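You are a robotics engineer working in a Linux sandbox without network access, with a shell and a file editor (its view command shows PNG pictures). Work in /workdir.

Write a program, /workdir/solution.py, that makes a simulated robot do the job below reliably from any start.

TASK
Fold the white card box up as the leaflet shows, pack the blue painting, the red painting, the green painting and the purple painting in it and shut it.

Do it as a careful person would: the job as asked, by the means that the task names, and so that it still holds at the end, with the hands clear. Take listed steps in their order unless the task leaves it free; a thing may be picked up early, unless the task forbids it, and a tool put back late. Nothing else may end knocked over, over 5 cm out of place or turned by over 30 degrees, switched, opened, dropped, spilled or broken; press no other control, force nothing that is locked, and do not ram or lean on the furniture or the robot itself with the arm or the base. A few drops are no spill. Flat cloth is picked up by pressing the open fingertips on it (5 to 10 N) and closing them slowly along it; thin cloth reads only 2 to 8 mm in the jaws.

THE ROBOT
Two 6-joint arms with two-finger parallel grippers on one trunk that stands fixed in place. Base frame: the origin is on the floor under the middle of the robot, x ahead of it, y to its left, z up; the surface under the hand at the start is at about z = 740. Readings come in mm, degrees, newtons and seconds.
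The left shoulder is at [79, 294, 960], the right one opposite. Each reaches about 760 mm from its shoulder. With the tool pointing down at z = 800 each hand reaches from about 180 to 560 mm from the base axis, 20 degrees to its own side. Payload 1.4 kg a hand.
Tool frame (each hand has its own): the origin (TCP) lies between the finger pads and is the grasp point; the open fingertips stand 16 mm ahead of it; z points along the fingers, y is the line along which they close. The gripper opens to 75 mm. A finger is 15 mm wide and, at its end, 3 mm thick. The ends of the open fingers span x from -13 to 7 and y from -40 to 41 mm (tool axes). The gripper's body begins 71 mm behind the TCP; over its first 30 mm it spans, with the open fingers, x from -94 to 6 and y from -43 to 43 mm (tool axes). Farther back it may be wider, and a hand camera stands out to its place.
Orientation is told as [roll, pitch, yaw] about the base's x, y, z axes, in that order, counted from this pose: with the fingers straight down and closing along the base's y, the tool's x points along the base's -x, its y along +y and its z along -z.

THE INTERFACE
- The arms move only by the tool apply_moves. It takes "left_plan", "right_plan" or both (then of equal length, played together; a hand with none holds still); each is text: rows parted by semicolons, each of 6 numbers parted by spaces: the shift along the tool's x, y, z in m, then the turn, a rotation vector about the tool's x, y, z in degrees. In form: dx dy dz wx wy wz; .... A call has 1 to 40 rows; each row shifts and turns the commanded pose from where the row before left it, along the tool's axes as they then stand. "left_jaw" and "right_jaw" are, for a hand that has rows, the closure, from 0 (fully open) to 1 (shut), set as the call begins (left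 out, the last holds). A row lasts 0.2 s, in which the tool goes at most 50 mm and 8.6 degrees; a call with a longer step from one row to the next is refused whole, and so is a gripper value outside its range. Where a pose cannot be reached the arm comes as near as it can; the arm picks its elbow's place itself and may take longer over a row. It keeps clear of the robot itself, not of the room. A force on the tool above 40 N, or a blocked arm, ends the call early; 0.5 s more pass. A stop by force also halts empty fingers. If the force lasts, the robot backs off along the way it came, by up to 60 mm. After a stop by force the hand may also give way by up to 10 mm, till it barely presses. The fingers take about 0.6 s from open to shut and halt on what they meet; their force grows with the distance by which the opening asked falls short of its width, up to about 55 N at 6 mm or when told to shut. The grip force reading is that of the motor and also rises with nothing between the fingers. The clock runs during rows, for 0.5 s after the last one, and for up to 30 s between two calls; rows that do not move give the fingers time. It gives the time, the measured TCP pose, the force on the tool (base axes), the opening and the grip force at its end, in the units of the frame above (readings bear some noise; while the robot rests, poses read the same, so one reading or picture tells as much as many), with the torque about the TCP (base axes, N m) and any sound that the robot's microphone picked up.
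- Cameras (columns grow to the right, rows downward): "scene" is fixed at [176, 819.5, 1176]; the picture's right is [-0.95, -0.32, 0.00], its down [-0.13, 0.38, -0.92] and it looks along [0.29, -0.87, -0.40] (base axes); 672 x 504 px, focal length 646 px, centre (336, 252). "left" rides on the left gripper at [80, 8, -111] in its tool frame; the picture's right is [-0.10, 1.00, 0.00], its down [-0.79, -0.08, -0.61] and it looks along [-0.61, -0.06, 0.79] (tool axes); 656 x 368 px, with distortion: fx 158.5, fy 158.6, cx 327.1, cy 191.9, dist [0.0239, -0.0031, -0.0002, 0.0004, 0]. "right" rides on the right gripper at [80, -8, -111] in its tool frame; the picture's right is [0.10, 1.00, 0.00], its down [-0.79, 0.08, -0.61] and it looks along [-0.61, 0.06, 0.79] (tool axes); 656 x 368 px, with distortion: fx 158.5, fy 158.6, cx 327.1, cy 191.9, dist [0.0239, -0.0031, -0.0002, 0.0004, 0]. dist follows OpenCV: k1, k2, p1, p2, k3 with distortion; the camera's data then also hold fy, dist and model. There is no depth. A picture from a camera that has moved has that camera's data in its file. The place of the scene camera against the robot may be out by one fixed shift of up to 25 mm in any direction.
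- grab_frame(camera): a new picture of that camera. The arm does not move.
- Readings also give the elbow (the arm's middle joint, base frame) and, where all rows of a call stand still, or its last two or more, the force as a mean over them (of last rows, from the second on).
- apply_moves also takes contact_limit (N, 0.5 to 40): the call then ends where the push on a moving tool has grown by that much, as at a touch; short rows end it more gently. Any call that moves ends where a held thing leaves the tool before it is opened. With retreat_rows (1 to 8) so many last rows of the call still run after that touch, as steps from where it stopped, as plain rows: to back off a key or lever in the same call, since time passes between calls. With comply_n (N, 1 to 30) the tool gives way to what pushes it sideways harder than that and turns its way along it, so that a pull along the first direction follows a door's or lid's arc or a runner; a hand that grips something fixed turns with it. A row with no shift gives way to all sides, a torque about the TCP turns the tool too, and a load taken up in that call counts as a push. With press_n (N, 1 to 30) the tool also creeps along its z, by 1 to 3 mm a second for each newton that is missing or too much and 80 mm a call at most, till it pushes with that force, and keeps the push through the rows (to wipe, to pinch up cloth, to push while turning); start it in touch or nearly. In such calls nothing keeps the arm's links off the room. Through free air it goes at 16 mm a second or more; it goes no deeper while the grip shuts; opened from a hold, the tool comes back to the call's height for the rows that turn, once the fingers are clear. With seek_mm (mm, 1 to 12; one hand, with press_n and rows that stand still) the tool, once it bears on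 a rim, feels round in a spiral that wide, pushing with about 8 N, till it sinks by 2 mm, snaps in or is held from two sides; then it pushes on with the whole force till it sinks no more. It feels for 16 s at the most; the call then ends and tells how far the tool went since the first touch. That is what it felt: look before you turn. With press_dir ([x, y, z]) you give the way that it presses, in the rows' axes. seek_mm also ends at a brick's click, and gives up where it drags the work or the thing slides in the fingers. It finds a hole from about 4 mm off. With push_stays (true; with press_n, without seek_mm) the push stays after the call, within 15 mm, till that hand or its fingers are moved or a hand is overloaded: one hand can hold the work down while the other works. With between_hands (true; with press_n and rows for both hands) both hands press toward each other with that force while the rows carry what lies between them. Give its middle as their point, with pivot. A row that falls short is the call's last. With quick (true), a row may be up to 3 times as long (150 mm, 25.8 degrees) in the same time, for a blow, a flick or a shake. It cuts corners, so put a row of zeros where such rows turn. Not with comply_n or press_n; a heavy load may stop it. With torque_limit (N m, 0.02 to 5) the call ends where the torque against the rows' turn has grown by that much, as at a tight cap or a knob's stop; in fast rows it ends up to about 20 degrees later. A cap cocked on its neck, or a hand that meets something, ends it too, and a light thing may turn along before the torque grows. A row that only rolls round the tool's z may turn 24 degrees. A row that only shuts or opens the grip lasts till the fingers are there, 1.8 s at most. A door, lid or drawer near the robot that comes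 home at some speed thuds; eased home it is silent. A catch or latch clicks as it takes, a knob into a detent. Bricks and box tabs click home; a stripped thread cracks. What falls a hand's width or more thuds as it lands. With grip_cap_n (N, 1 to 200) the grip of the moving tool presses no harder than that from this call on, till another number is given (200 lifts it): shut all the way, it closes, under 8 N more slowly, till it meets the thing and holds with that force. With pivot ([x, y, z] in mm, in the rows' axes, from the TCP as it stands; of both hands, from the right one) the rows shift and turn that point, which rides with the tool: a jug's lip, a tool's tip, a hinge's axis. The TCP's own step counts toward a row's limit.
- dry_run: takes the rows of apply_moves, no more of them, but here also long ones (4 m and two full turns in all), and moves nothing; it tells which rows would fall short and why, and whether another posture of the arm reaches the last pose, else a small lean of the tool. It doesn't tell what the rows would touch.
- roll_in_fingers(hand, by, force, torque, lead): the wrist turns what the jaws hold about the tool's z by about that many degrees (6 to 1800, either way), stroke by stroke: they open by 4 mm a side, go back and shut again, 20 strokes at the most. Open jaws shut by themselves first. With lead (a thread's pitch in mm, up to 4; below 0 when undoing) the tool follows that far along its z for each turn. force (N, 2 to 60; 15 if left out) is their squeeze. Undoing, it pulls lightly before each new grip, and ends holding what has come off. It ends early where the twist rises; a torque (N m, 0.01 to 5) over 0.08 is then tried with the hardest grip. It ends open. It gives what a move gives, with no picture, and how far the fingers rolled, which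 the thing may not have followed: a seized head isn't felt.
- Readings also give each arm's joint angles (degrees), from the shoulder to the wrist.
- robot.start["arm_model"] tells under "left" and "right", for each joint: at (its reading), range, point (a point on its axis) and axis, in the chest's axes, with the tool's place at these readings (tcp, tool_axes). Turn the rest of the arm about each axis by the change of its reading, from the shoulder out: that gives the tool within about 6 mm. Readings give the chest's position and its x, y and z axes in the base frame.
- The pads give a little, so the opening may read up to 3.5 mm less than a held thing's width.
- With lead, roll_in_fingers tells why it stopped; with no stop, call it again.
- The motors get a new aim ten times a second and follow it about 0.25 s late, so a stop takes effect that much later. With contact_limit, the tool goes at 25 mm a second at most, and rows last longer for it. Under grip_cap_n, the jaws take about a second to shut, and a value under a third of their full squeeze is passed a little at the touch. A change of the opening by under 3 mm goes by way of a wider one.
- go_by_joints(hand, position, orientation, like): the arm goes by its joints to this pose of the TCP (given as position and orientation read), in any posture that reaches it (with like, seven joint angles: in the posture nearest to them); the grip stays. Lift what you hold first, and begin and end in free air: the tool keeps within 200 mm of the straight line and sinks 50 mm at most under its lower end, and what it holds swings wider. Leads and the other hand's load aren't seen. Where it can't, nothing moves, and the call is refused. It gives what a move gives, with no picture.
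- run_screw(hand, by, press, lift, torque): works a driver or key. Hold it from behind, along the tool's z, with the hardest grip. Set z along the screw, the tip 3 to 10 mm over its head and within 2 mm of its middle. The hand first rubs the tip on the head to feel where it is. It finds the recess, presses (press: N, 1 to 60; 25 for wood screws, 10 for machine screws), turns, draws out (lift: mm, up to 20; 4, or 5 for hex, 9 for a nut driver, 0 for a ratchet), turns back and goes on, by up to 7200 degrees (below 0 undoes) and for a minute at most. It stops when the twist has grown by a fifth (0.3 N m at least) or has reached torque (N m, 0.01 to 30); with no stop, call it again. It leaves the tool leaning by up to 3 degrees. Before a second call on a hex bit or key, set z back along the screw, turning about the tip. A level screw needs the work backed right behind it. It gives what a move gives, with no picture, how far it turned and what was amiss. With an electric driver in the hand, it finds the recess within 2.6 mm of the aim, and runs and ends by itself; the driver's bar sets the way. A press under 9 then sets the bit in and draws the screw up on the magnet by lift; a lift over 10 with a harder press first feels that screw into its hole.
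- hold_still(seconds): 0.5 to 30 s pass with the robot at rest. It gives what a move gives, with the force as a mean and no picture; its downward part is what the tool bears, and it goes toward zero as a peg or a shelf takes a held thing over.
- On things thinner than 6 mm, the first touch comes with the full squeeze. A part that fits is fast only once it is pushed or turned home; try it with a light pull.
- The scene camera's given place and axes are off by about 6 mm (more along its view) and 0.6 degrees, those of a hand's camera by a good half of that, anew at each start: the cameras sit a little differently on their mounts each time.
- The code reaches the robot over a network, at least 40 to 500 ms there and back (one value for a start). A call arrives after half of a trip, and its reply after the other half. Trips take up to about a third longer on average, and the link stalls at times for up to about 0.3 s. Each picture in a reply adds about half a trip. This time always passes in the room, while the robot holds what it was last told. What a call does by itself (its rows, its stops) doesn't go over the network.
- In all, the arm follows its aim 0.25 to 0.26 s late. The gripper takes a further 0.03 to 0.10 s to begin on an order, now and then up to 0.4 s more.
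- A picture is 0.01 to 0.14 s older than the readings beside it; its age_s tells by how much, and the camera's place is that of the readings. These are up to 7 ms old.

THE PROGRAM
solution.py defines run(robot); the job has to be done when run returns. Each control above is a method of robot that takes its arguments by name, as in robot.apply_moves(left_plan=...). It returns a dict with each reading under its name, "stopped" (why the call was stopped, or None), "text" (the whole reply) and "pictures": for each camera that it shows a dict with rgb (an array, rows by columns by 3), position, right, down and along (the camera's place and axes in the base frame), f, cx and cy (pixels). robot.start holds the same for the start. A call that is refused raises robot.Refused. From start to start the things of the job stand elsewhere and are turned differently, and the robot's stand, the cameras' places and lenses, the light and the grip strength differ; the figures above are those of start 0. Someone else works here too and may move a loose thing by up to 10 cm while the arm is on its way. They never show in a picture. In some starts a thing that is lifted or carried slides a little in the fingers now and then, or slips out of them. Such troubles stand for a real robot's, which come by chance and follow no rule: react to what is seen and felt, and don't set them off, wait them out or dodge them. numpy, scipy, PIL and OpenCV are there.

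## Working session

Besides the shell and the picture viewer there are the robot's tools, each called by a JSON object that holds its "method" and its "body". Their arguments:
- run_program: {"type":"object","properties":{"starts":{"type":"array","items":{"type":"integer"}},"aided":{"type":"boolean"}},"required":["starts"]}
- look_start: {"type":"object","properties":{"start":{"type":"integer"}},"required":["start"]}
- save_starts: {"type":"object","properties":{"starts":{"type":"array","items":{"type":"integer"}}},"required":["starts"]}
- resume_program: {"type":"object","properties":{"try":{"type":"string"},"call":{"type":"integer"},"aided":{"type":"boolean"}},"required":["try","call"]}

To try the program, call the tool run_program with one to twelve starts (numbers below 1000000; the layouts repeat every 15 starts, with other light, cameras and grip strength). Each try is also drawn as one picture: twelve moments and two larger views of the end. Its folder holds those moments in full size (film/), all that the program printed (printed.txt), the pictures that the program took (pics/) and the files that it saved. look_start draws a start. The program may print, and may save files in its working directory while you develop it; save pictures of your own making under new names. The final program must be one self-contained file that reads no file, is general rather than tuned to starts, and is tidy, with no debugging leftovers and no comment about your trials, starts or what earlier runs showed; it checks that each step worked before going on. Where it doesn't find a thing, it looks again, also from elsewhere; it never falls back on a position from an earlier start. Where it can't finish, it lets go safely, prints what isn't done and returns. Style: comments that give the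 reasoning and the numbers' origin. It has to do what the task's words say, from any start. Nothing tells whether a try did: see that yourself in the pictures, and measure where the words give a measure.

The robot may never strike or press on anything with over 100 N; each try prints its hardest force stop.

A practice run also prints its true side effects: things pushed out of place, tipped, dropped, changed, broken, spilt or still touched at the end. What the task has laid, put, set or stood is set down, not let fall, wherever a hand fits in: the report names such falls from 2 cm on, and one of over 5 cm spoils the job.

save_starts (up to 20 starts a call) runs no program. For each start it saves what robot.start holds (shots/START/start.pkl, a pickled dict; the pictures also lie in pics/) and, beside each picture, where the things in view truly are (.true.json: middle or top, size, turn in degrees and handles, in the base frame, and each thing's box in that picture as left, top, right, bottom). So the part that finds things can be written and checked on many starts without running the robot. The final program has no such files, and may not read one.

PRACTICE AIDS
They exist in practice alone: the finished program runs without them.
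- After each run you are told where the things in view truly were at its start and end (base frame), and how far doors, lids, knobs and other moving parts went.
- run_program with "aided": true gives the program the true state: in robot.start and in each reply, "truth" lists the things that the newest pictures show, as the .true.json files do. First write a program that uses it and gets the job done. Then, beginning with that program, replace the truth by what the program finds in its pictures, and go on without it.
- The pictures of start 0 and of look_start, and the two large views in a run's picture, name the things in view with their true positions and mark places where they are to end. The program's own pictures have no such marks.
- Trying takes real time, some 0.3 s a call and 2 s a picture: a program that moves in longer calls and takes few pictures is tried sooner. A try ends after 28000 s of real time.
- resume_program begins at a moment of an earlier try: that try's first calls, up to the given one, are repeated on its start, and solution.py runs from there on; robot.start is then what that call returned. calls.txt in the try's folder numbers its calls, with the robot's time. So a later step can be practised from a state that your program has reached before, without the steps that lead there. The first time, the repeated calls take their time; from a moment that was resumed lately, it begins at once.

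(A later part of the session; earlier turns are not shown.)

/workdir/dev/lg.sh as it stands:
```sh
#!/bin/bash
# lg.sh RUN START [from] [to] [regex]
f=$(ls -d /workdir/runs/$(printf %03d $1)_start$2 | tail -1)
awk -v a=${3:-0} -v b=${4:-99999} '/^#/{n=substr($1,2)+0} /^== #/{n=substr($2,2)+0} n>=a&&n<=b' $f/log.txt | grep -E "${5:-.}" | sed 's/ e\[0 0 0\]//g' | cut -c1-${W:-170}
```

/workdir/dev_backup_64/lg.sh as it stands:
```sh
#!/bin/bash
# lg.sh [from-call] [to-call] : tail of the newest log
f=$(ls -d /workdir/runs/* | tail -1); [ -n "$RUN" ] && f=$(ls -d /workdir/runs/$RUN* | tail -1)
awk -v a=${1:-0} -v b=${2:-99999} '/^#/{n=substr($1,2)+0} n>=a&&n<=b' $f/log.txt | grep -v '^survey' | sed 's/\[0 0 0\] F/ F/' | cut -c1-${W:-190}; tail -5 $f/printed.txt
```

```bash
cd /workdir; dev/lg.sh 66 0 100 182
```

```text
#100 crack:sideR l[-79 1 122] e[-4 0 -4] F[-8 0 2] w45 sideR=18 sideL=4 back=4 box(392 -8 794 y-119 t29)
#101 crack:sideR l[-119 1 53] e[2 0 1] F[1 -3 0] w45 sideR=0 sideL=1 back=0 wingR=1 box(398 3 742 y-119 t0)
#102 crack:sideR r[122 0 23] e[-1 0 -1] F[0 0 -2] w0 sideR=2
#103 crack:sideR r[122 0 75] e[-1 0 1] F[0 -1 -2] w0 
#105 LOOK 429 0.99 d0.7 0.1s move 1.5 err [-5.9 5.3] 0.4
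== #105 t172 cpu18 crack:sideL
 hold left [-122 0 4] axis [3. -0. -10.] x [-2. -10. -1.] walls 50 hardest 39 room 33
#106 crack:sideL r[120 2 54] e[-1 1 1] F[1 0 1] w45 l[-120 1 65] e[2 1 1] F[0 0 1] w0 
#108 LOOK 426 0.95 d0.7 0.1s move 1.0 err [-5.9 5.8] 0.2
#109 crack:sideL l[-119 0 7] e[3 1 0] F[0 -2 0] w0 
#110 crack:sideL l[-119 1 1] e[3 1 -3] F[0 2 20] w0 sideL=-0
#111 crack:sideL r[122 0 7] e[0 0 -1] F[0 0 0] w45 
#112 crack:sideL r[123 0 3] e[1 -1 0] F[1 0 5] w45 
#113 crack:sideL r[112 1 3] e[-1 0 0] F[7 0 6] w45 
#114 crack:sideL r[113 0 2] e[0 -1 0] F[9 -1 0] w46 
#115 crack:sideL r[113 0 7] e[1 0 -4] F[7 -1 -2] w46 sideR=4
#116 crack:sideL r[110 0 38] e[1 -1 -4] F[7 0 -1] w46 sideR=7 sideL=8 back=2 box(399 4 755 y-119 t8)
#117 crack:sideL r[103 0 68] e[0 -1 -1] F[9 1 0] w46 sideR=11 sideL=15 back=4 box(401 6 766 y-119 t15)
#118 crack:sideL r[94 -1 92] e[2 -1 -6] F[8 0 0] w46 sideL=21 back=6 box(402 9 776 y-119 t22)
#119 crack:sideL r[77 -1 122] e[1 -1 -4] F[10 0 2] w45 sideL=30 back=8 box(405 15 789 y-119 t31)
#120 crack:sideL r[120 0 53] e[-3 1 2] F[-1 1 -2] w45 sideR=5 sideL=3 front=1 back=0 wingL=2 box(399 3 746 y-119 t3)
#121 crack:sideL l[-119 -2 20] e[2 -1 -3] F[-1 1 -1] w0 sideL=8 box(399 4 742 y-119 t0)
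#122 crack:sideL l[-120 -1 71] e[1 -1 -3] F[0 0 -1] w0 
#124 LOOK 420 0.95 d0.7 0.1s move 0.9 err [-5.9 5.7] 0.2
== #124 t201 cpu19 fold:sideR
 hold left [-58 0 6] axis [5. -0. -9.] x [7. -7. 3.] walls 50 hardest 29 room 36
#125 fold:sideR r[131 1 56] e[0 0 -2] F[0 1 0] w30 l[-59 1 67] e[-1 1 1] F[0 0 0] w0 
#127 LOOK 397 0.95 d0.8 0.1s move 1.2 err [-6.2 4.6] 0.2
#128 fold:sideR l[-59 -1 8] e[1 -1 -1] F[0 0 1] w0 
#129 fold:sideR l[-58 0 4] e[2 0 -2] F[-1 2 22] w0 
#130 fold:sideR r[131 0 11] e[1 0 -2] F[-1 0 0] w30 
#131 fold:sideR r[132 -1 9] e[2 0 0] F[1 0 5] w30 
#132 fold:sideR r[121 1 9] e[2 1 0] F[7 0 2] w30 sideR=1
#133 fold:sideR r[66 18 63] e[-51 19 44] F[0 1 1] w30 sideR=4
#134 fold:sideR r[65 9 57] e[-29 9 21] F[-1 0 0] w30 
#135 fold:sideR r[53 8 58] e[-32 8 19] F[0 0 0] w30 
#136 fold:sideR r[84 -7 7] e[31 -6 -24] F[1 0 2] w30 sideR=2
#137 fold:sideR r[26 8 44] e[-27 8 14] F[-1 2 0] w30 
#138 fold:sideR r[100 -1 75] e[1 1 -1] F[0 0 -2] w30 
#139 fold:sideR l[-59 -2 22] e[0 -1 -3] F[0 0 -2] w0 
#140 fold:sideR l[-59 -2 73] e[0 -2 -3] F[0 1 -1] w0 
#142 LOOK 402 0.98 d0.8 0.3s move 1.1 err [-7. 5.1] 0.1 sideR=3(2)
== #142 t233 cpu22 crack:sideR
 hold right [122 0 4] axis [-3. 0. -10.] x [-3. -10. 1.] walls 50 hardest 35 room 22
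#143 crack:sideR l[-120 2 52] e[3 2 -1] F[0 0 0] w44 r[121 1 65] e[-1 1 0] F[0 0 0] w0 
#145 LOOK 409 0.97 d0.7 0.1s move 1.2 err [-6.3 5.1] 0.3
#146 crack:sideR r[123 -1 7] e[1 -1 0] F[-1 0 1] w0 
#147 crack:sideR r[122 -1 5] e[0 -1 0] F[1 -1 24] w0 sideR=1
#148 crack:sideR l[-120 0 7] e[1 0 -1] F[0 -1 1] w44 
#149 crack:sideR l[-121 0 2] e[0 0 -1] F[0 -1 6] w44 
#150 crack:sideR l[-118 1 2] e[-6 1 -1] F[-6 1 7] w45 
#151 crack:sideR l[-108 2 3] e[4 2 0] F[-8 1 6] w45 sideL=10
#152 crack:sideR l[-107 0 7] e[5 1 -3] F[-8 3 0] w45 sideL=15
#153 crack:sideR l[-103 -1 40] e[6 0 -2] F[-7 1 0] w45 sideR=7 sideL=21 back=2 box(398 3 753 y-119 t7)
#154 crack:sideR l[-96 0 65] e[6 0 -5] F[-7 -1 0] w45 sideR=14 sideL=23 back=4 box(397 1 764 y-119 t14)
#155 crack:sideR l[-85 -1 92] e[6 0 -5] F[-7 -2 0] w45 sideR=17 sideL=26 box(396 -2 776 y-119 t20)
#156 crack:sideR l[-70 0 119] e[5 0 -7] F[-6 -1 1] w45 sideR=21 sideL=28 back=5 box(393 -6 788 y-119 t27)
#157 crack:sideR l[-121 0 55] e[0 0 2] F[0 -2 1] w44 sideR=0 sideL=13 back=0 box(398 4 742 y-119 t0)
#158 crack:sideR r[122 -1 24] e[-1 0 1] F[-2 0 -1] w0 sideR=4
#159 crack:sideR r[121 0 75] e[-1 1 0] F[0 0 -1] w0 
#161 LOOK 412 0.97 d0.7 0.1s move 0.5 err [-5.7 4.9] 0.3
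== #161 t263 cpu23 fold:sideR
 hold left [-58 0 6] axis [5. -0. -9.] x [7. -7. 3.] walls 50 hardest 29 room 37
#162 fold:sideR r[131 3 58] e[1 3 -1] F[0 0 1] w30 l[-58 -1 63] e[1 -1 -3] F[0 -1 0] w0 
#164 LOOK 401 0.95 d0.8 0.1s move 0.9 err [-5.7 4.4] 0.2
#165 fold:sideR l[-59 0 9] e[1 0 -1] F[0 0 0] w0 
#166 fold:sideR l[-57 1 4] e[2 2 -2] F[0 0 20] w0 
#167 fold:sideR r[132 1 13] e[2 1 0] F[0 -1 2] w30 
#168 fold:sideR r[135 -1 9] e[5 -1 0] F[2 0 5] w30 
#169 fold:sideR r[121 -1 9] e[2 -2 -1] F[6 0 4] w30 sideR=1
#170 fold:sideR r[121 -2 16] e[4 -1 -4] F[10 0 -2] w31 sideR=12
#171 fold:sideR r[120 -2 19] e[4 -2 -1] F[10 -1 -2] w31 sideR=17
#172 fold:sideR r[120 -2 18] e[8 -2 -3] F[11 0 0] w31 
#173 fold:sideR r[120 -2 18] e[8 -2 -3] F[10 -1 0] w31 
#174 fold:sideR r[120 -2 19] e[8 -2 -3] F[10 0 0] w31 
#175 fold:sideR r[120 -2 19] e[7 -2 -3] F[10 0 0] w31 
!! Trying again, as the fingertip did not get under the card.
== #175 t284 cpu25 recover
#176 recover l[-56 3 8] e[-1 2 5] F[0 -1 1] w14 r[122 -3 19] e[3 0 0] F[-1 -1 0] w45 sideR=6
#177 recover l[-90 0 62] e[0 -2 -4] F[0 2 -1] w14 r[157 -2 77] e[1 0 -1] F[-1 0 -1] w45 
#179 LOOK 441 0.96 d0.8 0.2s move 2.0 err [-5.7 5.1] 0.3 sideR=6(6)
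== #179 t288 cpu26 crack:sideR
 hold right [122 0 4] axis [-3. 0. -10.] x [-3. -9. 1.] walls 50 hardest 35 room 22
#180 crack:sideR l[-125 0 53] e[-1 0 0] F[-1 0 0] w45 r[123 2 66] e[0 1 1] F[1 -1 1] w0 
#182 LOOK 415 0.96 d0.7 0.1s move 0.3 err [-5.7 5.1] 0.4
```

```bash
cd /workdir; dev/lg.sh 66 6 333 392
```

```text
#333 LOOK 297 0.79 d0.9 1.7s move 3.1 err [1.3 -8.9] -0.2
== #333 t652 cpu91 crease_roll
 hold left [0 50 6] axis [0. -5. -9.] x [-8. -5. 3.] walls 12 hardest 25 room 40
#334 crease_roll r[-6 -157 53] e[2 -2 -2] F[0 -1 0] w30 l[1 53 63] e[-1 2 -3] F[0 1 1] w0 
#336 LOOK 422 0.90 d0.7 1.9s move 2.3 err [1.6 -6.7] -0.2
#337 crease_roll l[0 49 6] e[1 1 -3] F[0 0 0] w0 
#338 crease_roll l[1 47 7] e[1 0 1] F[-2 2 26] w0 
#339 crease_roll r[-8 -160 6] e[0 -2 0] F[1 1 1] w30 inner=-0 front=6
#340 crease_roll r[-7 -141 8] e[2 6 2] F[0 -4 0] w31 front=9
#341 crease_roll r[-7 -129 43] e[1 4 3] F[1 -4 0] w31 inner=5 top=6 front=27
#342 crease_roll r[-7 -105 68] e[1 3 1] F[0 -4 0] w31 inner=7 top=8 front=47
#343 crease_roll r[-8 -69 84] e[0 4 1] F[-1 -3 -1] w31 front=74 earR=86 earL=87
#344 crease_roll r[-8 -65 63] e[1 7 4] F[-2 -3 1] w16 inner=4 top=5 front=86 earR=89 earL=89
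#345 crease_roll r[-9 -71 37] e[0 2 2] F[-1 -2 1] w16 inner=3 top=4 front=79 earR=87 earL=88
#346 crease_roll r[-8 -112 7] e[0 3 -1] F[1 1 16] w20 inner=11 top=89 front=-0 earR=86 earL=85
#347 crease_roll r[-9 -124 77] e[0 -1 -1] F[0 0 0] w40 inner=1 top=45 front=14
#349 LOOK 296 0.79 d0.7 3.1s move 2.5 err [2.6 -8.6] -0.4 front=15(14) top=45(45)
== #349 t690 cpu99 roll_front
#350 roll_front r[-8 -171 78] e[0 0 -1] F[-1 1 0] w40 
#351 roll_front r[-9 -171 32] e[-1 0 -1] F[1 1 1] w40 
#352 roll_front r[-9 -116 62] e[-1 3 2] F[0 -1 -1] w40 top=54 front=43
#353 roll_front r[-7 -81 63] e[1 4 0] F[-2 -1 1] w40 inner=3 top=63 front=64
#354 roll_front r[-7 -65 52] e[1 1 -3] F[-1 0 2] w40 inner=6 top=79 front=71
#355 roll_front r[-7 -58 48] e[1 -2 4] F[-2 -2 9] w40 inner=8 front=78 earR=96 earL=94
#356 roll_front r[-6 -60 46] e[1 -6 10] F[-1 -1 13] w40 inner=9 top=87 front=74 earR=94 sideL=86 earL=92 sideR=86
#357 roll_front r[-7 -55 43] e[1 0 18] F[-1 -2 16] w32 top=90 front=85 earR=105 sideL=90 earL=103 sideR=90
#358 roll_front r[-6 -59 45] e[3 2 23] F[1 0 17] w0 inner=0 front=91 earR=102 earL=101
#359 roll_front r[-6 -57 44] e[1 1 39] F[0 -2 25] w29 inner=5 top=98 front=77 earR=90 earL=89
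#360 roll_front r[-7 -61 45] e[2 3 39] F[1 -2 17] w0 inner=1 top=90 front=91 earR=95 earL=94
#361 roll_front r[-7 -64 45] e[2 2 31] F[1 0 9] w0 top=80 front=90 earR=91 sideL=89 earL=90 sideR=88
#362 roll_front r[-9 -63 40] e[-1 2 36] F[-2 -1 36] w0 top=96 sideL=90 sideR=90
#363 roll_front r[-6 -63 45] e[2 4 32] F[0 0 8] w0 top=82 sideL=89 sideR=89
#364 roll_front r[-8 -64 40] e[-1 2 37] F[-1 0 36] w0 top=95 sideL=90 sideR=90
#365 roll_front r[-6 -63 45] e[2 4 32] F[-2 -2 8] w0 top=80 sideL=89 sideR=89
#366 roll_front r[-9 -63 40] e[-1 2 37] F[-1 -1 36] w0 top=95 sideL=90 sideR=90
#367 roll_front r[-7 -66 60] e[0 -1 0] F[0 0 0] w22 inner=3 top=71 front=76 earR=87 sideL=84 earL=87 sideR=82
#368 roll_front r[-7 -63 45] e[1 -2 -2] F[1 0 27] w4 inner=9 top=100 front=63 earR=90 sideL=90 earL=89 sideR=90
#369 roll_front r[-10 -64 75] e[-2 -3 1] F[0 0 -1] w4 inner=2 top=65 front=62 earR=86 sideL=83 earL=85 sideR=82
#370 roll_front l[0 52 22] e[1 1 -3] F[0 1 -2] w0 
#371 roll_front l[-1 51 72] e[1 1 -4] F[1 -1 -1] w0 
#373 LOOK 360 0.80 d0.8 0.3s move 2.4 err [1.2 -6.4] -0.3 front?=62(62) top?=86(65) inner?=97(2)
#374 roll_front r[-36 -128 117] e[-1 0 1] F[2 0 0] w75 top=58 front=52 box(382 -36 741 y5 t0)
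#375 roll_front l[0 59 115] e[1 2 0] F[0 1 -1] w75 
#377 LOOK 309 0.72 d0.9 1.8s move 5.6 err [2.6 -8.1] -0.5 front=52(52) top?=87(58) inner?=97(1)
#379 LOOK 330 0.79 d0.9 4.8s move 0.1 err [2.5 -8.1] -0.5 front=53(52) top?=3(58) inner?=69(1)
#380 roll_front l[-58 432 182] e[2 3 2] F[2 -1 0] w75 
#381 roll_front r[-33 -151 115] e[1 0 0] F[1 1 0] w75 
#382 roll_front l[-4 33 116] e[-3 -1 1] F[-1 1 0] w75 
#384 LOOK 346 0.87 d0.9 5.1s move 0.9 err [3. -7.6] -0.4 front=50(52) top?=63(58) inner?=-2(1)
#385 roll_front l[-57 432 182] e[4 3 2] F[0 0 0] w75 
#386 roll_front r[51 -174 115] F[-2 0 0] w75 
#387 roll_front l[64 51 114] e[-4 2 -1] F[-1 2 0] w75 
#389 LOOK 265 0.85 d0.9 4.6s move 1.5 err [2.5 -8. ] -0.7 front=57(52) top?=-3(58) inner?=62(1)
#390 roll_front l[-61 79 113] e[0 1 -1] F[1 -1 0] w75 r[-79 -182 115] e[1 -1 0] F[1 0 0] w75 
#392 LOOK 336 0.82 d1.1 4.5s move 1.5 err [1.3 -7.8] -0.7 front=58(52) top?=-1(58) inner?=59(1)
== #392 t800 cpu123 roll_front
 hold left [0 50 6] axis [0. -5. -9.] x [-8. -6. 3.] walls 13 hardest 25 room 40
```

```bash
cd /workdir; dev/lg.sh 66 9 335 376; echo; dev/lg.sh 66 9 404 420 | grep -v hold
```

```text
#335 LOOK 312 0.79 d0.9 1.7s move 0.7 err [3.3 -5.4] 0.1
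== #335 t774 cpu98 crease_roll
 hold left [0 50 6] axis [-0. -5. -9.] x [-8. -5. 3.] walls 10 hardest 24 room 40
#336 crease_roll r[-7 -156 55] e[1 0 0] F[0 0 1] w30 l[4 52 67] e[2 0 1] F[0 0 1] w0 
#338 LOOK 407 0.89 d0.8 2.0s move 3.1 err [3.2 -2.8] -0.1
#339 crease_roll l[-1 48 8] e[-1 1 -1] F[1 0 0] w0 
#340 crease_roll l[-2 47 7] e[-1 0 1] F[0 2 22] w0 box(382 -45 741 y5 t0)
#341 crease_roll r[-9 -159 6] e[-1 0 0] F[0 0 1] w30 inner=-0 top=-1 front=6
#342 crease_roll r[-9 -141 11] e[-1 6 5] F[-2 -4 0] w31 front=10
#343 crease_roll r[-9 -129 43] e[-2 4 3] F[2 -5 0] w31 inner=5 top=6 front=27
#344 crease_roll r[-9 -106 67] e[-1 2 0] F[-1 -2 -1] w31 inner=7 top=8 front=46
#345 crease_roll r[-10 -69 84] e[-2 4 1] F[-1 -2 -1] w31 top=7 front=74
#346 crease_roll r[-7 -65 63] e[2 7 4] F[-2 -3 2] w16 earR=89 inner=4 earL=88 top=4 front=85
#347 crease_roll r[-7 -71 37] e[1 3 2] F[-1 -2 1] w16 earR=87 inner=2 earL=87 front=79
#348 crease_roll r[-5 -112 8] e[2 3 1] F[-1 -1 17] w20 inner=11 top=89 front=-0
#349 crease_roll r[-8 -125 76] e[0 -1 -2] F[1 1 -1] w39 inner=1 top=45 front=14
#351 LOOK 321 0.81 d0.7 3.1s move 1.5 err [3. -3.9] -0.2 front=14(14) top=48(45)
== #351 t818 cpu106 roll_front
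#352 roll_front r[-9 -172 77] e[-1 -1 -1] F[-1 1 0] w39 
#353 roll_front r[-8 -172 32] e[0 -1 -1] F[0 1 1] w39 
#354 roll_front r[-9 -116 59] e[-1 2 -2] F[0 0 -1] w39 top=55 front=43
#355 roll_front r[-9 -82 61] e[-1 4 -3] F[-1 -2 1] w39 inner=3 top=64 front=66
#356 roll_front r[-9 -64 52] e[-1 1 -2] F[-1 -2 1] w39 earR=91 inner=5 earL=94 top=72 front=79
#357 roll_front r[-9 -52 42] e[-1 4 -1] F[-2 -1 4] w39 earR=106 sideR=86 inner=8 earL=111 top=76 front=91 sideL=86
#358 roll_front r[-8 -52 37] e[-1 2 1] F[-2 -1 7] w40 earR=105 sideR=90 inner=11 top=85 sideL=90
#359 roll_front r[-9 -52 38] e[-1 3 13] F[-2 -5 16] w33 earR=102 sideR=91 inner=17 earL=106 top=87 sideL=92
#360 roll_front r[-9 -62 38] e[0 0 16] F[0 -2 15] w11 earR=90 sideR=89 inner=67 earL=90 top=92 front=89 sideL=89
#361 roll_front r[-6 -57 3] e[1 1 -3] F[-1 -1 5] w32 inner=66 top=87 front=88
#362 roll_front r[-7 -63 3] e[2 1 -3] F[3 1 -1] w9 sideR=88 inner=110 top=70 front=90 sideL=88
#363 roll_front r[-6 -65 8] e[2 1 -6] F[1 1 -6] w10 back=2 box(382 -44 744 y5 t2)
#364 roll_front r[-5 -64 4] e[3 1 0] F[-1 1 19] w9 inner=108 top=73 back=1 box(382 -45 741 y5 t0)
#365 roll_front r[-7 -65 7] e[1 1 -7] F[0 2 -6] w9 back=2 box(382 -45 744 y5 t2)
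#366 roll_front r[-5 -64 4] e[3 1 0] F[-1 1 20] w9 inner=106 top=74 back=1 box(382 -45 741 y5 t0)
#367 roll_front r[-6 -65 7] e[2 1 -6] F[0 0 -5] w9 back=2 box(382 -45 744 y5 t2)
#368 roll_front r[-5 -65 4] e[3 1 0] F[1 1 21] w9 inner=105 top=76 back=1 box(382 -45 741 y5 t0)
#369 roll_front r[-8 -66 58] e[0 0 -1] F[0 0 -1] w22 inner=103
#370 roll_front r[-9 -64 47] e[-1 -1 1] F[-1 -1 28] w4 inner=98 top=81
 TEXT #370 ['heard: click, click']
#371 roll_front r[-9 -64 71] e[-1 -1 -3] F[0 0 -1] w4 
#372 roll_front l[1 48 25] e[1 0 0] F[-1 1 0] w0 
#373 roll_front l[2 48 76] e[2 0 1] F[1 0 -2] w0 
#375 LOOK 266 0.73 d0.9 2.0s move 0.3 err [2.9 -3.9] -0.3 front=89(89) sideL?=75(89)
== DONE lock_front #375
== #375 t882 cpu109 carry:310,0,-90
#376 carry:310,0, r[-93 -1 69] e[0 -1 -1] F[1 0 0] w36 l[-58 434 181] e[1 -1 1] F[1 0 0] w0 

#404 LOOK 165 0.99 d0.9 0.1s move 2.9 err [4. -2.4] -1.0 sideL?=79(89)
== #404 t947 cpu115 crack:wingL
#405 crack:wingL r[110 197 56] e[0 1 1] F[1 1 0] w44 l[-113 189 63] e[-1 0 -2] F[0 -3 0] w0 
#407 LOOK 175 0.97 d0.9 0.1s move 0.2 err [3.9 -2.4] -1.0 sideL=79(89)
#408 crack:wingL l[-113 190 7] e[-1 1 0] F[0 0 1] w0 
#409 crack:wingL l[-113 189 5] e[-1 -1 0] F[0 -1 24] w0 wingL=-0
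#410 crack:wingL r[110 196 10] e[1 1 1] F[0 1 0] w44 
#411 crack:wingL r[111 194 4] e[2 -1 0] F[2 -2 6] w44 
#412 crack:wingL r[101 193 4] e[1 -2 0] F[5 -2 5] w45 
#413 crack:wingL r[98 193 4] e[-2 -2 1] F[8 -1 3] w45 
#414 crack:wingL r[97 193 6] e[-2 -2 -5] F[7 0 0] w45 wingR=9
#415 crack:wingL r[94 193 35] e[-3 -2 -5] F[7 -1 0] w45 wingR=15 wingL=6 box(308 9 752 y-89 t7)
#416 crack:wingL r[88 194 61] e[-3 -1 -4] F[7 1 0] w45 wingR=18 wingL=8 box(309 10 763 y-89 t13)
#417 crack:wingL r[89 193 64] F[0 0 1] w44 wingR=9 wingL=0 box(310 8 742 y-88 t0)
 TEXT #417 ['stopped in row 2 (left hand): the force on the tool passed its limit at 40 N (the readings are from after the stop); the commanded pose is now the measured o
!! Trying again, as stopped in row 2 (left hand): the force on the tool passed its limit at 40 N (the readings are from after the stop); the commanded pose is now the mea
== #417 t971 cpu116 recover
#418 recover l[-111 190 6] e[2 4 2] F[0 -2 1] w14 r[86 194 63] e[-3 1 0] F[1 -3 0] w58 
#419 recover l[-127 185 63] e[2 -2 -9] F[1 -1 0] w14 r[93 183 113] e[-2 0 -5] F[0 0 -1] w58 
```

```bash
cd /workdir; for s in 13 0 5 6 9; do echo "--- $s"; W=130 dev/lg.sh 66 $s 100 310 'fold:side' | awk '/^==/{n=0;print;next} {n++; if(n>=4&&n<=11)print}' | cut -d' ' -f1,3- | head -42; done
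```

```text
--- 13
== t215 cpu21 fold:sideR
#134 r[132 0 11] e[2 0 -2] F[0 0 1] w30 
#135 r[132 -1 9] e[2 -1 0] F[1 -2 6] w30 
#136 r[118 1 9] e[-2 0 0] F[5 -1 2] w30 
#137 r[115 0 21] e[-2 1 2] F[6 0 -3] w30 sideR=25
#138 r[109 -1 20] e[5 0 -2] F[9 -2 0] w30 sideR=31
#139 r[91 1 27] e[-6 1 6] F[7 -1 1] w30 sideR=58
#140 r[90 1 34] e[-4 1 -2] F[2 1 -5] w30 sideR=57 box(406 -10 745 y-105 t2)
#141 r[87 0 35] e[2 0 -4] F[5 -1 -2] w30 sideR=65
== t253 cpu24 fold:sideR
#158 r[100 -2 38] e[-1 -2 0] F[0 1 1] w30 
#159 r[64 2 44] e[-13 3 5] F[2 -2 1] w30 sideR=113
#160 r[51 2 34] e[-4 2 1] F[2 -2 4] w30 sideR=135
#161 r[50 2 33] e[0 2 6] F[3 -1 7] w30 earR=-8 sideR=138 heelR=-8
#162 r[49 2 32] e[-1 2 5] F[3 0 9] w30 earR=-12 sideR=140 heelR=-12
#163 r[48 3 31] e[-2 3 5] F[3 -1 10] w30 earR=-17 sideR=142 heelR=-17
#164 r[102 -1 76] e[-1 0 1] F[0 1 -2] w30 earR=-4 sideR=82 heelR=-4
#165 l[-49 0 24] e[-1 1 -1] F[0 -1 0] w0 
== t280 cpu26 fold:sideL
#174 l[-130 -2 12] e[1 -2 -1] F[0 1 2] w30 
#175 l[-131 -3 9] e[0 -3 -1] F[0 0 3] w30 
#176 l[-116 -2 9] e[3 -1 1] F[-5 3 0] w30 sideL=10
#177 l[-109 -3 25] e[7 -2 6] F[-5 -1 -2] w30 sideL=34
#178 l[-93 -2 19] e[2 -1 -2] F[-6 1 0] w30 sideL=47
#179 l[-89 -3 30] e[6 -2 -6] F[-3 -1 -4] w30 sideL=52 box(406 -9 746 y-105 t3)
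#180 l[-85 -2 32] e[0 -1 -7] F[-3 1 -3] w30 sideL=61
#181 l[-82 -2 34] e[-7 -1 -5] F[-5 2 -4] w31 sideL=65 back=1 box(406 -10 748 y-105 t4)
== t314 cpu32 fold:sideL
#197 l[-108 1 34] e[3 0 1] F[-1 2 1] w30 
#198 l[-77 1 43] e[9 0 5] F[-3 -1 -1] w30 sideL=94
#199 l[-67 0 37] e[-2 -1 -2] F[-4 -2 2] w30 sideL=110
#200 l[-59 0 32] e[-3 -1 -1] F[-4 -3 2] w30 sideL=126
#201 l[-55 0 29] e[-5 -1 2] F[-5 -4 4] w30 earL=-2 sideL=135 heelL=-2
#202 l[-54 -1 29] e[-5 -1 2] F[-5 0 5] w30 earL=-4 heelL=-4
#203 l[-54 0 28] e[-4 -1 2] F[-5 1 6] w30 earL=-6 sideL=138 heelL=-6
#204 l[-53 -1 28] e[-3 -1 1] F[-5 -2 6] w30 earL=-9 sideL=139 heelL=-9
--- 0
== t201 cpu19 fold:sideR
#130 r[131 0 11] e[1 0 -2] F[-1 0 0] w30 
#131 r[132 -1 9] e[2 0 0] F[1 0 5] w30 
#132 r[121 1 9] e[2 1 0] F[7 0 2] w30 sideR=1
#133 r[66 18 63] e[-51 19 44] F[0 1 1] w30 sideR=4
#134 r[65 9 57] e[-29 9 21] F[-1 0 0] w30 
#135 r[53 8 58] e[-32 8 19] F[0 0 0] w30 
#136 r[84 -7 7] e[31 -6 -24] F[1 0 2] w30 sideR=2
#137 r[26 8 44] e[-27 8 14] F[-1 2 0] w30 
== t263 cpu23 fold:sideR
#167 r[132 1 13] e[2 1 0] F[0 -1 2] w30 
#168 r[135 -1 9] e[5 -1 0] F[2 0 5] w30 
#169 r[121 -1 9] e[2 -2 -1] F[6 0 4] w30 sideR=1
#170 r[121 -2 16] e[4 -1 -4] F[10 0 -2] w31 sideR=12
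#171 r[120 -2 19] e[4 -2 -1] F[10 -1 -2] w31 sideR=17
#172 r[120 -2 18] e[8 -2 -3] F[11 0 0] w31 
#173 r[120 -2 18] e[8 -2 -3] F[10 -1 0] w31 
#174 r[120 -2 19] e[8 -2 -3] F[10 0 0] w31 
== t319 cpu27 fold:sideR
#204 r[131 0 14] e[1 -1 1] F[0 -1 1] w30 
#205 r[133 -1 9] e[3 -2 0] F[2 -1 7] w30 
#206 r[119 2 9] F[6 -1 0] w30 
#207 r[117 1 19] e[1 1 0] F[9 1 -2] w31 sideR=22
#208 r[117 0 19] e[8 0 -3] F[12 0 0] w31 
#209 r[117 0 19] e[8 0 -2] F[12 0 0] w31 
#210 r[117 0 18] e[8 0 -3] F[12 0 1] w31 
#211 r[117 1 19] e[8 0 -3] F[11 0 1] w31 
== t374 cpu31 fold:sideR
#240 r[130 0 14] e[-1 0 1] F[0 0 1] w30 
#241 r[133 -1 9] e[2 -1 0] F[2 0 6] w30 
#242 r[118 4 9] e[-1 3 0] F[4 -1 0] w30 sideR=8
#243 r[115 4 22] e[-2 4 3] F[10 1 -1] w31 sideR=28
#244 r[113 2 18] e[10 2 -4] F[12 0 2] w31 
#245 r[97 1 29] e[-7 2 8] F[6 -1 0] w30 sideR=55
#246 r[88 1 21] e[-1 1 1] F[7 -1 1] w30 sideR=57
#247 r[88 2 41] e[-7 4 5] F[3 0 -4] w30 sideR=51 back=2 box(397 8 751 y-118 t6)
== t414 cpu34 fold:sideR
#267 r[112 0 32] e[-1 0 1] F[-1 -1 2] w30 
#268 r[72 2 47] e[-15 1 8] F[3 0 0] w30 sideR=101
#269 r[60 2 39] e[-1 2 2] F[3 0 3] w30 sideR=120
#270 r[53 2 33] e[0 2 3] F[5 -1 6] w30 sideR=135 earR=-2 heelR=-2 front=0
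#271 r[51 2 31] e[1 2 5] F[5 -2 8] w30 sideR=138 earR=-8 heelR=-8
--- 5
== t229 cpu23 fold:sideR
#141 l[130 -2 14] e[0 0 1] F[-1 0 0] w30 
#142 l[131 0 9] e[2 2 0] F[1 1 4] w30 
#143 l[117 -2 10] e[-2 0 1] F[4 0 0] w31 
#144 l[113 -2 21] e[-3 0 2] F[7 0 -2] w31 sideR=26
#145 l[95 -2 26] e[-6 -1 4] F[6 2 0] w31 sideR=50
#146 l[87 -2 22] e[-2 -1 2] F[6 1 0] w31 sideR=57
#147 l[88 -3 34] e[-5 -2 -1] F[2 -1 -4] w31 sideR=50 box(451 18 748 y94 t4)
#148 l[84 -3 37] e[-2 0 -1] F[5 3 -2] w31 sideR=59 back=1 box(451 17 750 y94 t5)
== t267 cpu25 fold:sideR
#166 l[112 -1 35] e[0 -1 3] F[1 2 1] w30 
#167 l[76 -1 44] e[-11 0 6] F[3 1 0] w31 sideR=95
#168 l[67 2 35] e[2 2 -3] F[3 2 1] w31 sideR=112
#169 l[60 2 32] e[4 2 -1] F[5 1 2] w31 sideR=126
#170 l[56 2 29] e[6 2 2] F[6 3 4] w31 heelR=-1 sideR=135 earR=-1
#171 l[56 2 29] e[6 2 2] F[6 0 4] w31 heelR=-3 sideR=136 earR=-3
#172 l[55 2 28] e[5 2 2] F[5 1 5] w31 heelR=-6 sideR=137 earR=-6
#173 l[55 2 28] e[5 2 1] F[6 1 5] w31 heelR=-8 earR=-8
== t302 cpu27 fold:sideL
#190 r[-130 -1 12] e[0 0 -1] F[0 0 1] w30 
#191 r[-130 0 9] e[-1 1 -1] F[0 -1 3] w30 
#192 r[-115 0 10] e[4 1 1] F[-3 2 0] w30 sideL=12
#193 r[-110 -1 25] e[6 0 5] F[-6 -3 -2] w31 sideL=32
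#194 r[-102 0 22] e[-6 0 0] F[-8 2 1] w31 sideL=38
#195 r[-86 0 21] e[3 0 1] F[-7 2 0] w31 sideL=58
#196 r[-88 0 30] e[4 0 -6] F[-2 0 -4] w30 sideL=54 box(451 15 745 y94 t2)
#197 r[-84 0 35] e[2 1 -4] F[-5 3 -2] w30 sideL=63 box(451 15 747 y94 t4)
== t342 cpu33 fold:sideL
#213 r[-111 -2 33] e[1 -1 1] F[0 0 0] w30 
#214 r[-74 -3 45] e[14 -2 7] F[-2 2 0] w30 sideL=95
#215 r[-69 0 31] e[-5 1 -6] F[-3 1 2] w30 sideL=107
#216 r[-62 0 29] e[-6 1 -4] F[-6 3 0] w30 sideL=122
#217 r[-57 1 26] e[-7 1 -1] F[-6 0 2] w31 heelL=-1 sideL=135 earL=-1
#218 r[-57 0 25] e[-7 1 -1] F[-5 -1 4] w30 
#219 r[-55 0 26] e[-5 1 0] F[-6 -1 3] w31 heelL=-3 sideL=136 earL=-3
#220 r[-55 0 26] e[-5 1 0] F[-7 0 3] w31 
--- 6
== t208 cpu23 fold:sideR
#134 r[132 0 12] e[1 -1 0] F[0 -2 1] w30 
#135 r[132 -2 8] e[2 -3 -1] F[0 0 3] w30 
#136 r[117 -1 9] e[-4 -2 0] F[3 1 -1] w31 
#137 r[113 -2 22] e[-4 -2 2] F[6 1 -4] w31 sideR=26
#138 r[109 -1 16] e[8 -1 -6] F[9 3 0] w31 
#139 r[95 0 29] e[-4 -1 9] F[8 1 2] w31 sideR=54
#140 r[93 -1 31] e[-2 -2 -5] F[2 -1 -3] w31 sideR=58
#141 r[87 -1 32] e[1 -2 -6] F[4 0 -2] w31 sideR=68
== t249 cpu26 fold:sideL
#162 l[-132 0 12] e[-1 0 -1] F[-1 -1 1] w30 
#163 l[-133 -1 9] e[-2 0 0] F[0 0 4] w30 
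#164 l[-117 1 10] e[3 1 1] F[-4 -1 1] w30 sideL=11
#165 l[-111 1 26] e[6 1 7] F[-5 0 -3] w30 sideL=35
#166 l[-91 1 25] e[5 2 4] F[-6 -1 0] w30 sideL=56
#167 l[-89 2 36] e[6 2 1] F[-2 0 -4] w30 sideL=55 box(435 -12 747 y-79 t4)
#168 l[-85 2 39] e[0 2 0] F[-5 -1 -1] w30 sideL=62 back=1 box(435 -12 749 y-79 t4)
#169 l[-84 1 32] e[-10 2 -7] F[-5 -1 -2] w30 sideL=68 box(435 -12 745 y-79 t2)
== t290 cpu32 fold:sideL
#185 l[-112 -1 32] e[0 -1 -1] F[1 0 -1] w30 
#186 l[-77 3 43] e[10 2 4] F[-3 -1 -1] w30 sideL=95
#187 l[-66 1 37] e[0 1 -1] F[-4 -2 2] w30 sideL=114
#188 l[-57 1 32] e[-1 1 -1] F[-4 0 3] w30 sideL=132
#189 l[-55 1 29] e[-5 1 3] F[-6 -2 5] w30 sideL=137 earL=-4 heelL=-4
#190 l[-54 1 29] e[-4 0 3] F[-5 0 5] w30 sideL=138 earL=-7 heelL=-7
#191 l[-53 0 29] e[-3 0 2] F[-4 2 6] w30 sideL=140 earL=-10 heelL=-10
#192 l[-53 1 28] e[-3 0 2] F[-5 0 8] w30 earL=-13 heelL=-13
--- 9
== t212 cpu20 fold:sideR
#111 r[131 0 12] e[1 -1 -1] F[-1 0 1] w29 
#112 r[132 -2 9] e[2 -2 0] F[2 0 6] w29 
#113 r[115 2 11] e[-4 1 2] F[3 1 1] w30 
#114 r[107 2 28] e[-10 2 9] F[6 -1 -3] w30 sideR=41
#115 r[90 2 22] e[-1 2 1] F[8 0 0] w30 sideR=55
#116 r[92 1 34] e[-3 2 -2] F[2 0 -5] w30 sideR=57 box(471 -20 744 y-124 t2)
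#117 r[87 1 35] e[2 0 -4] F[5 -1 -2] w30 sideR=66
#118 r[85 1 32] e[8 1 -7] F[7 -1 -3] w30 sideR=74 box(471 -20 742 y-124 t1)
== t252 cpu22 fold:sideR
#132 r[113 -1 32] e[1 -1 0] F[-1 0 1] w29 
#133 r[75 2 44] e[-11 1 5] F[3 -1 -1] w30 sideR=95
#134 r[68 0 35] e[3 0 -3] F[4 -1 2] w30 sideR=109
#135 r[59 0 30] e[2 0 -3] F[6 -1 2] w30 sideR=129
#136 r[55 0 28] e[6 0 1] F[8 -1 4] w30 earR=-3 sideR=136 heelR=-3
#137 r[55 0 27] e[5 0 1] F[8 -1 4] w30 earR=-6 sideR=137 heelR=-6
#138 r[55 -1 27] e[5 -1 1] F[8 -1 4] w30 earR=-7 heelR=-7
#139 r[55 -1 27] e[5 -1 1] F[7 0 5] w30 earR=-9 sideR=138 heelR=-8
== t289 cpu26 fold:sideL
#151 l[-133 4 15] e[-1 -2 0] F[0 -1 2] w30 
#152 l[-133 3 10] e[-1 -3 -1] F[1 -1 3] w30 
#153 l[-117 2 12] e[5 -3 1] F[-3 -4 2] w30 sideL=12
#154 l[-110 3 28] e[8 -3 7] F[-6 1 -3] w30 sideL=35
#155 l[-106 5 22] e[-10 -1 -1] F[-9 1 1] w31 
#156 l[-93 6 26] e[-1 0 3] F[-8 0 3] w30 sideL=53
#157 l[-90 5 27] e[4 -1 -11] F[-2 2 -5] w30 sideL=58
#158 l[-86 4 27] e[2 -1 -13] F[-4 4 -5] w30 sideL=67
== t335 cpu30 fold:sideL
#174 l[-114 5 34] e[-1 -1 0] F[1 0 1] w30 
#175 l[-79 1 39] e[10 -4 -1] F[-3 2 -1] w30 sideL=90
#176 l[-69 2 38] e[-2 -4 -3] F[-4 -1 -1] w30 sideL=108
#177 l[-62 2 35] e[-4 -4 -1] F[-4 2 0] w30 sideL=121
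#178 l[-55 2 31] e[-4 -4 0] F[-4 -4 4] w30 earL=-2 front=0 sideL=136 heelL=-2
#179 l[-55 2 31] e[-4 -4 2] F[-5 -1 5] w30 earL=-4 heelL=-4
#180 l[-54 2 30] e[-3 -4 1] F[-6 2 7] w30 earL=-6 sideL=138 heelL=-6
#181 l[-54 2 30] e[-3 -3 1] F[-6 -3 5] w30 earL=-9 sideL=139 heelL=-9
```

```bash
cd /workdir; W=140 dev/lg.sh 66 13 128 152 | cut -d' ' -f1,3-; W=140 dev/lg.sh 66 6 128 155 | cut -d' ' -f1,3-; grep -n "fold" runs/064_start13/log.txt | head -5; ls runs | tail -20
```

```text
#128 398 0.99 d0.7 0.1s move 1.0 err [-2.3 2.7] 0.3
== t215 cpu21 fold:sideR
 left [-48 0 6] axis [5. -0. -9.] x [8. -5. 4.] walls 50 hardest 25 room 45
#129 r[133 0 57] e[2 0 -1] F[0 0 1] w30 l[-49 0 67] e[-1 0 0] F[0 1 2] w0 
#131 407 0.97 d0.8 0.1s move 1.1 err [-2.4 1.8] 0.4
#132 l[-50 -1 8] e[0 -1 -1] F[0 0 1] w0 
#133 l[-49 -1 5] e[0 -2 -1] F[0 0 22] w0 
#134 r[132 0 11] e[2 0 -2] F[0 0 1] w30 
#135 r[132 -1 9] e[2 -1 0] F[1 -2 6] w30 
#136 r[118 1 9] e[-2 0 0] F[5 -1 2] w30 
#137 r[115 0 21] e[-2 1 2] F[6 0 -3] w30 sideR=25
#138 r[109 -1 20] e[5 0 -2] F[9 -2 0] w30 sideR=31
#139 r[91 1 27] e[-6 1 6] F[7 -1 1] w30 sideR=58
#140 r[90 1 34] e[-4 1 -2] F[2 1 -5] w30 sideR=57 box(406 -10 745 y-105 t2)
#141 r[87 0 35] e[2 0 -4] F[5 -1 -2] w30 sideR=65
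#142 r[84 0 33] e[8 0 -6] F[7 -1 -3] w30 sideR=71
#143 r[78 -1 36] e[3 0 -3] F[6 -2 -4] w30 sideR=89
#144 r[63 0 42] e[-4 0 3] F[5 -1 0] w30 sideR=114 box(406 -9 741 y-105 t0)
#145 r[49 1 35] e[-5 1 3] F[4 -2 3] w30 earR=-1 sideR=135 heelR=-1
#146 r[47 1 34] e[-1 2 7] F[3 -1 6] w30 earR=-6 sideR=138 heelR=-6
#147 r[46 2 33] e[-2 2 6] F[2 0 9] w30 earR=-13 sideR=141 heelR=-13
#148 r[101 -2 73] e[-1 0 -2] F[0 0 -1] w30 earR=-1 sideR=77 heelR=-1
#149 l[-51 -1 23] e[-1 0 -2] F[0 0 -1] w0 
#150 l[-50 -2 74] e[-1 -1 -2] F[0 0 -1] w0 
#152 389 0.94 d0.8 0.3s move 2.0 err [-2.7 2.3] 0.2 sideR=76(77)
== t253 cpu24 fold:sideR
 left [-48 0 6] axis [5. -0. -9.] x [8. -5. 4.] walls 50 hardest 25 room 45
#128 395 0.98 d0.7 0.1s move 0.5 err [2. -7.9] -0.4
== t208 cpu23 fold:sideR
 left [-58 0 6] axis [5. -0. -9.] x [6. -8. 3.] walls 50 hardest 24 room 44
#129 r[132 -1 59] e[1 -1 1] F[1 0 0] w30 l[-59 -1 65] e[-1 -1 -1] F[1 1 0] w0 
#131 378 0.95 d0.8 0.1s move 0.9 err [1.4 -8.3] -0.4
#132 l[-59 1 8] e[-1 0 -1] F[-1 1 1] w0 
#133 l[-58 1 8] e[0 0 2] F[0 -2 24] w0 
#134 r[132 0 12] e[1 -1 0] F[0 -2 1] w30 
#135 r[132 -2 8] e[2 -3 -1] F[0 0 3] w30 
#136 r[117 -1 9] e[-4 -2 0] F[3 1 -1] w31 
#137 r[113 -2 22] e[-4 -2 2] F[6 1 -4] w31 sideR=26
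#138 r[109 -1 16] e[8 -1 -6] F[9 3 0] w31 
#139 r[95 0 29] e[-4 -1 9] F[8 1 2] w31 sideR=54
#140 r[93 -1 31] e[-2 -2 -5] F[2 -1 -3] w31 sideR=58
#141 r[87 -1 32] e[1 -2 -6] F[4 0 -2] w31 sideR=68
#142 r[78 -1 35] e[0 -2 -4] F[5 1 -3] w31 sideR=87
#143 r[68 0 36] e[2 -1 -3] F[4 -1 -1] w31 sideR=107
#144 r[58 0 36] e[1 -1 1] F[4 -1 1] w31 sideR=123
#145 r[51 0 31] e[1 -1 4] F[4 0 5] w31 earR=-2 sideR=136 heelR=-2
#146 r[50 0 30] e[1 0 4] F[3 -1 6] w30 earR=-5 sideR=137 heelR=-5
#147 r[50 0 30] e[1 0 4] F[3 1 7] w30 earR=-7 sideR=138 heelR=-7
#148 r[50 0 30] e[0 -1 3] F[4 -1 7] w30 earR=-9 heelR=-9
#149 r[49 0 29] e[0 0 3] F[3 0 8] w30 earR=-11 sideR=140 heelR=-11
#150 r[49 0 29] e[0 0 2] F[3 0 10] w30 earR=-13 heelR=-13
#151 r[49 0 29] e[0 0 2] F[2 0 8] w30 earR=-14 sideR=141 heelR=-14
#152 r[101 -3 71] e[0 -3 -4] F[-1 -2 -1] w30 earR=-1 sideR=82 heelR=-1
#153 l[-59 2 25] e[-1 2 0] F[0 0 0] w0 
#154 l[-58 3 76] e[0 2 0] F[0 0 -2] w0 
056_start13
057_start13
058_start13
059_start0
059_start11
059_start14
059_start3
059_start5
059_start8
060_start13
061_start13
062_start13
063_start13
064_start13
066_start0
066_start13
066_start3
066_start5
066_start6
066_start9
```

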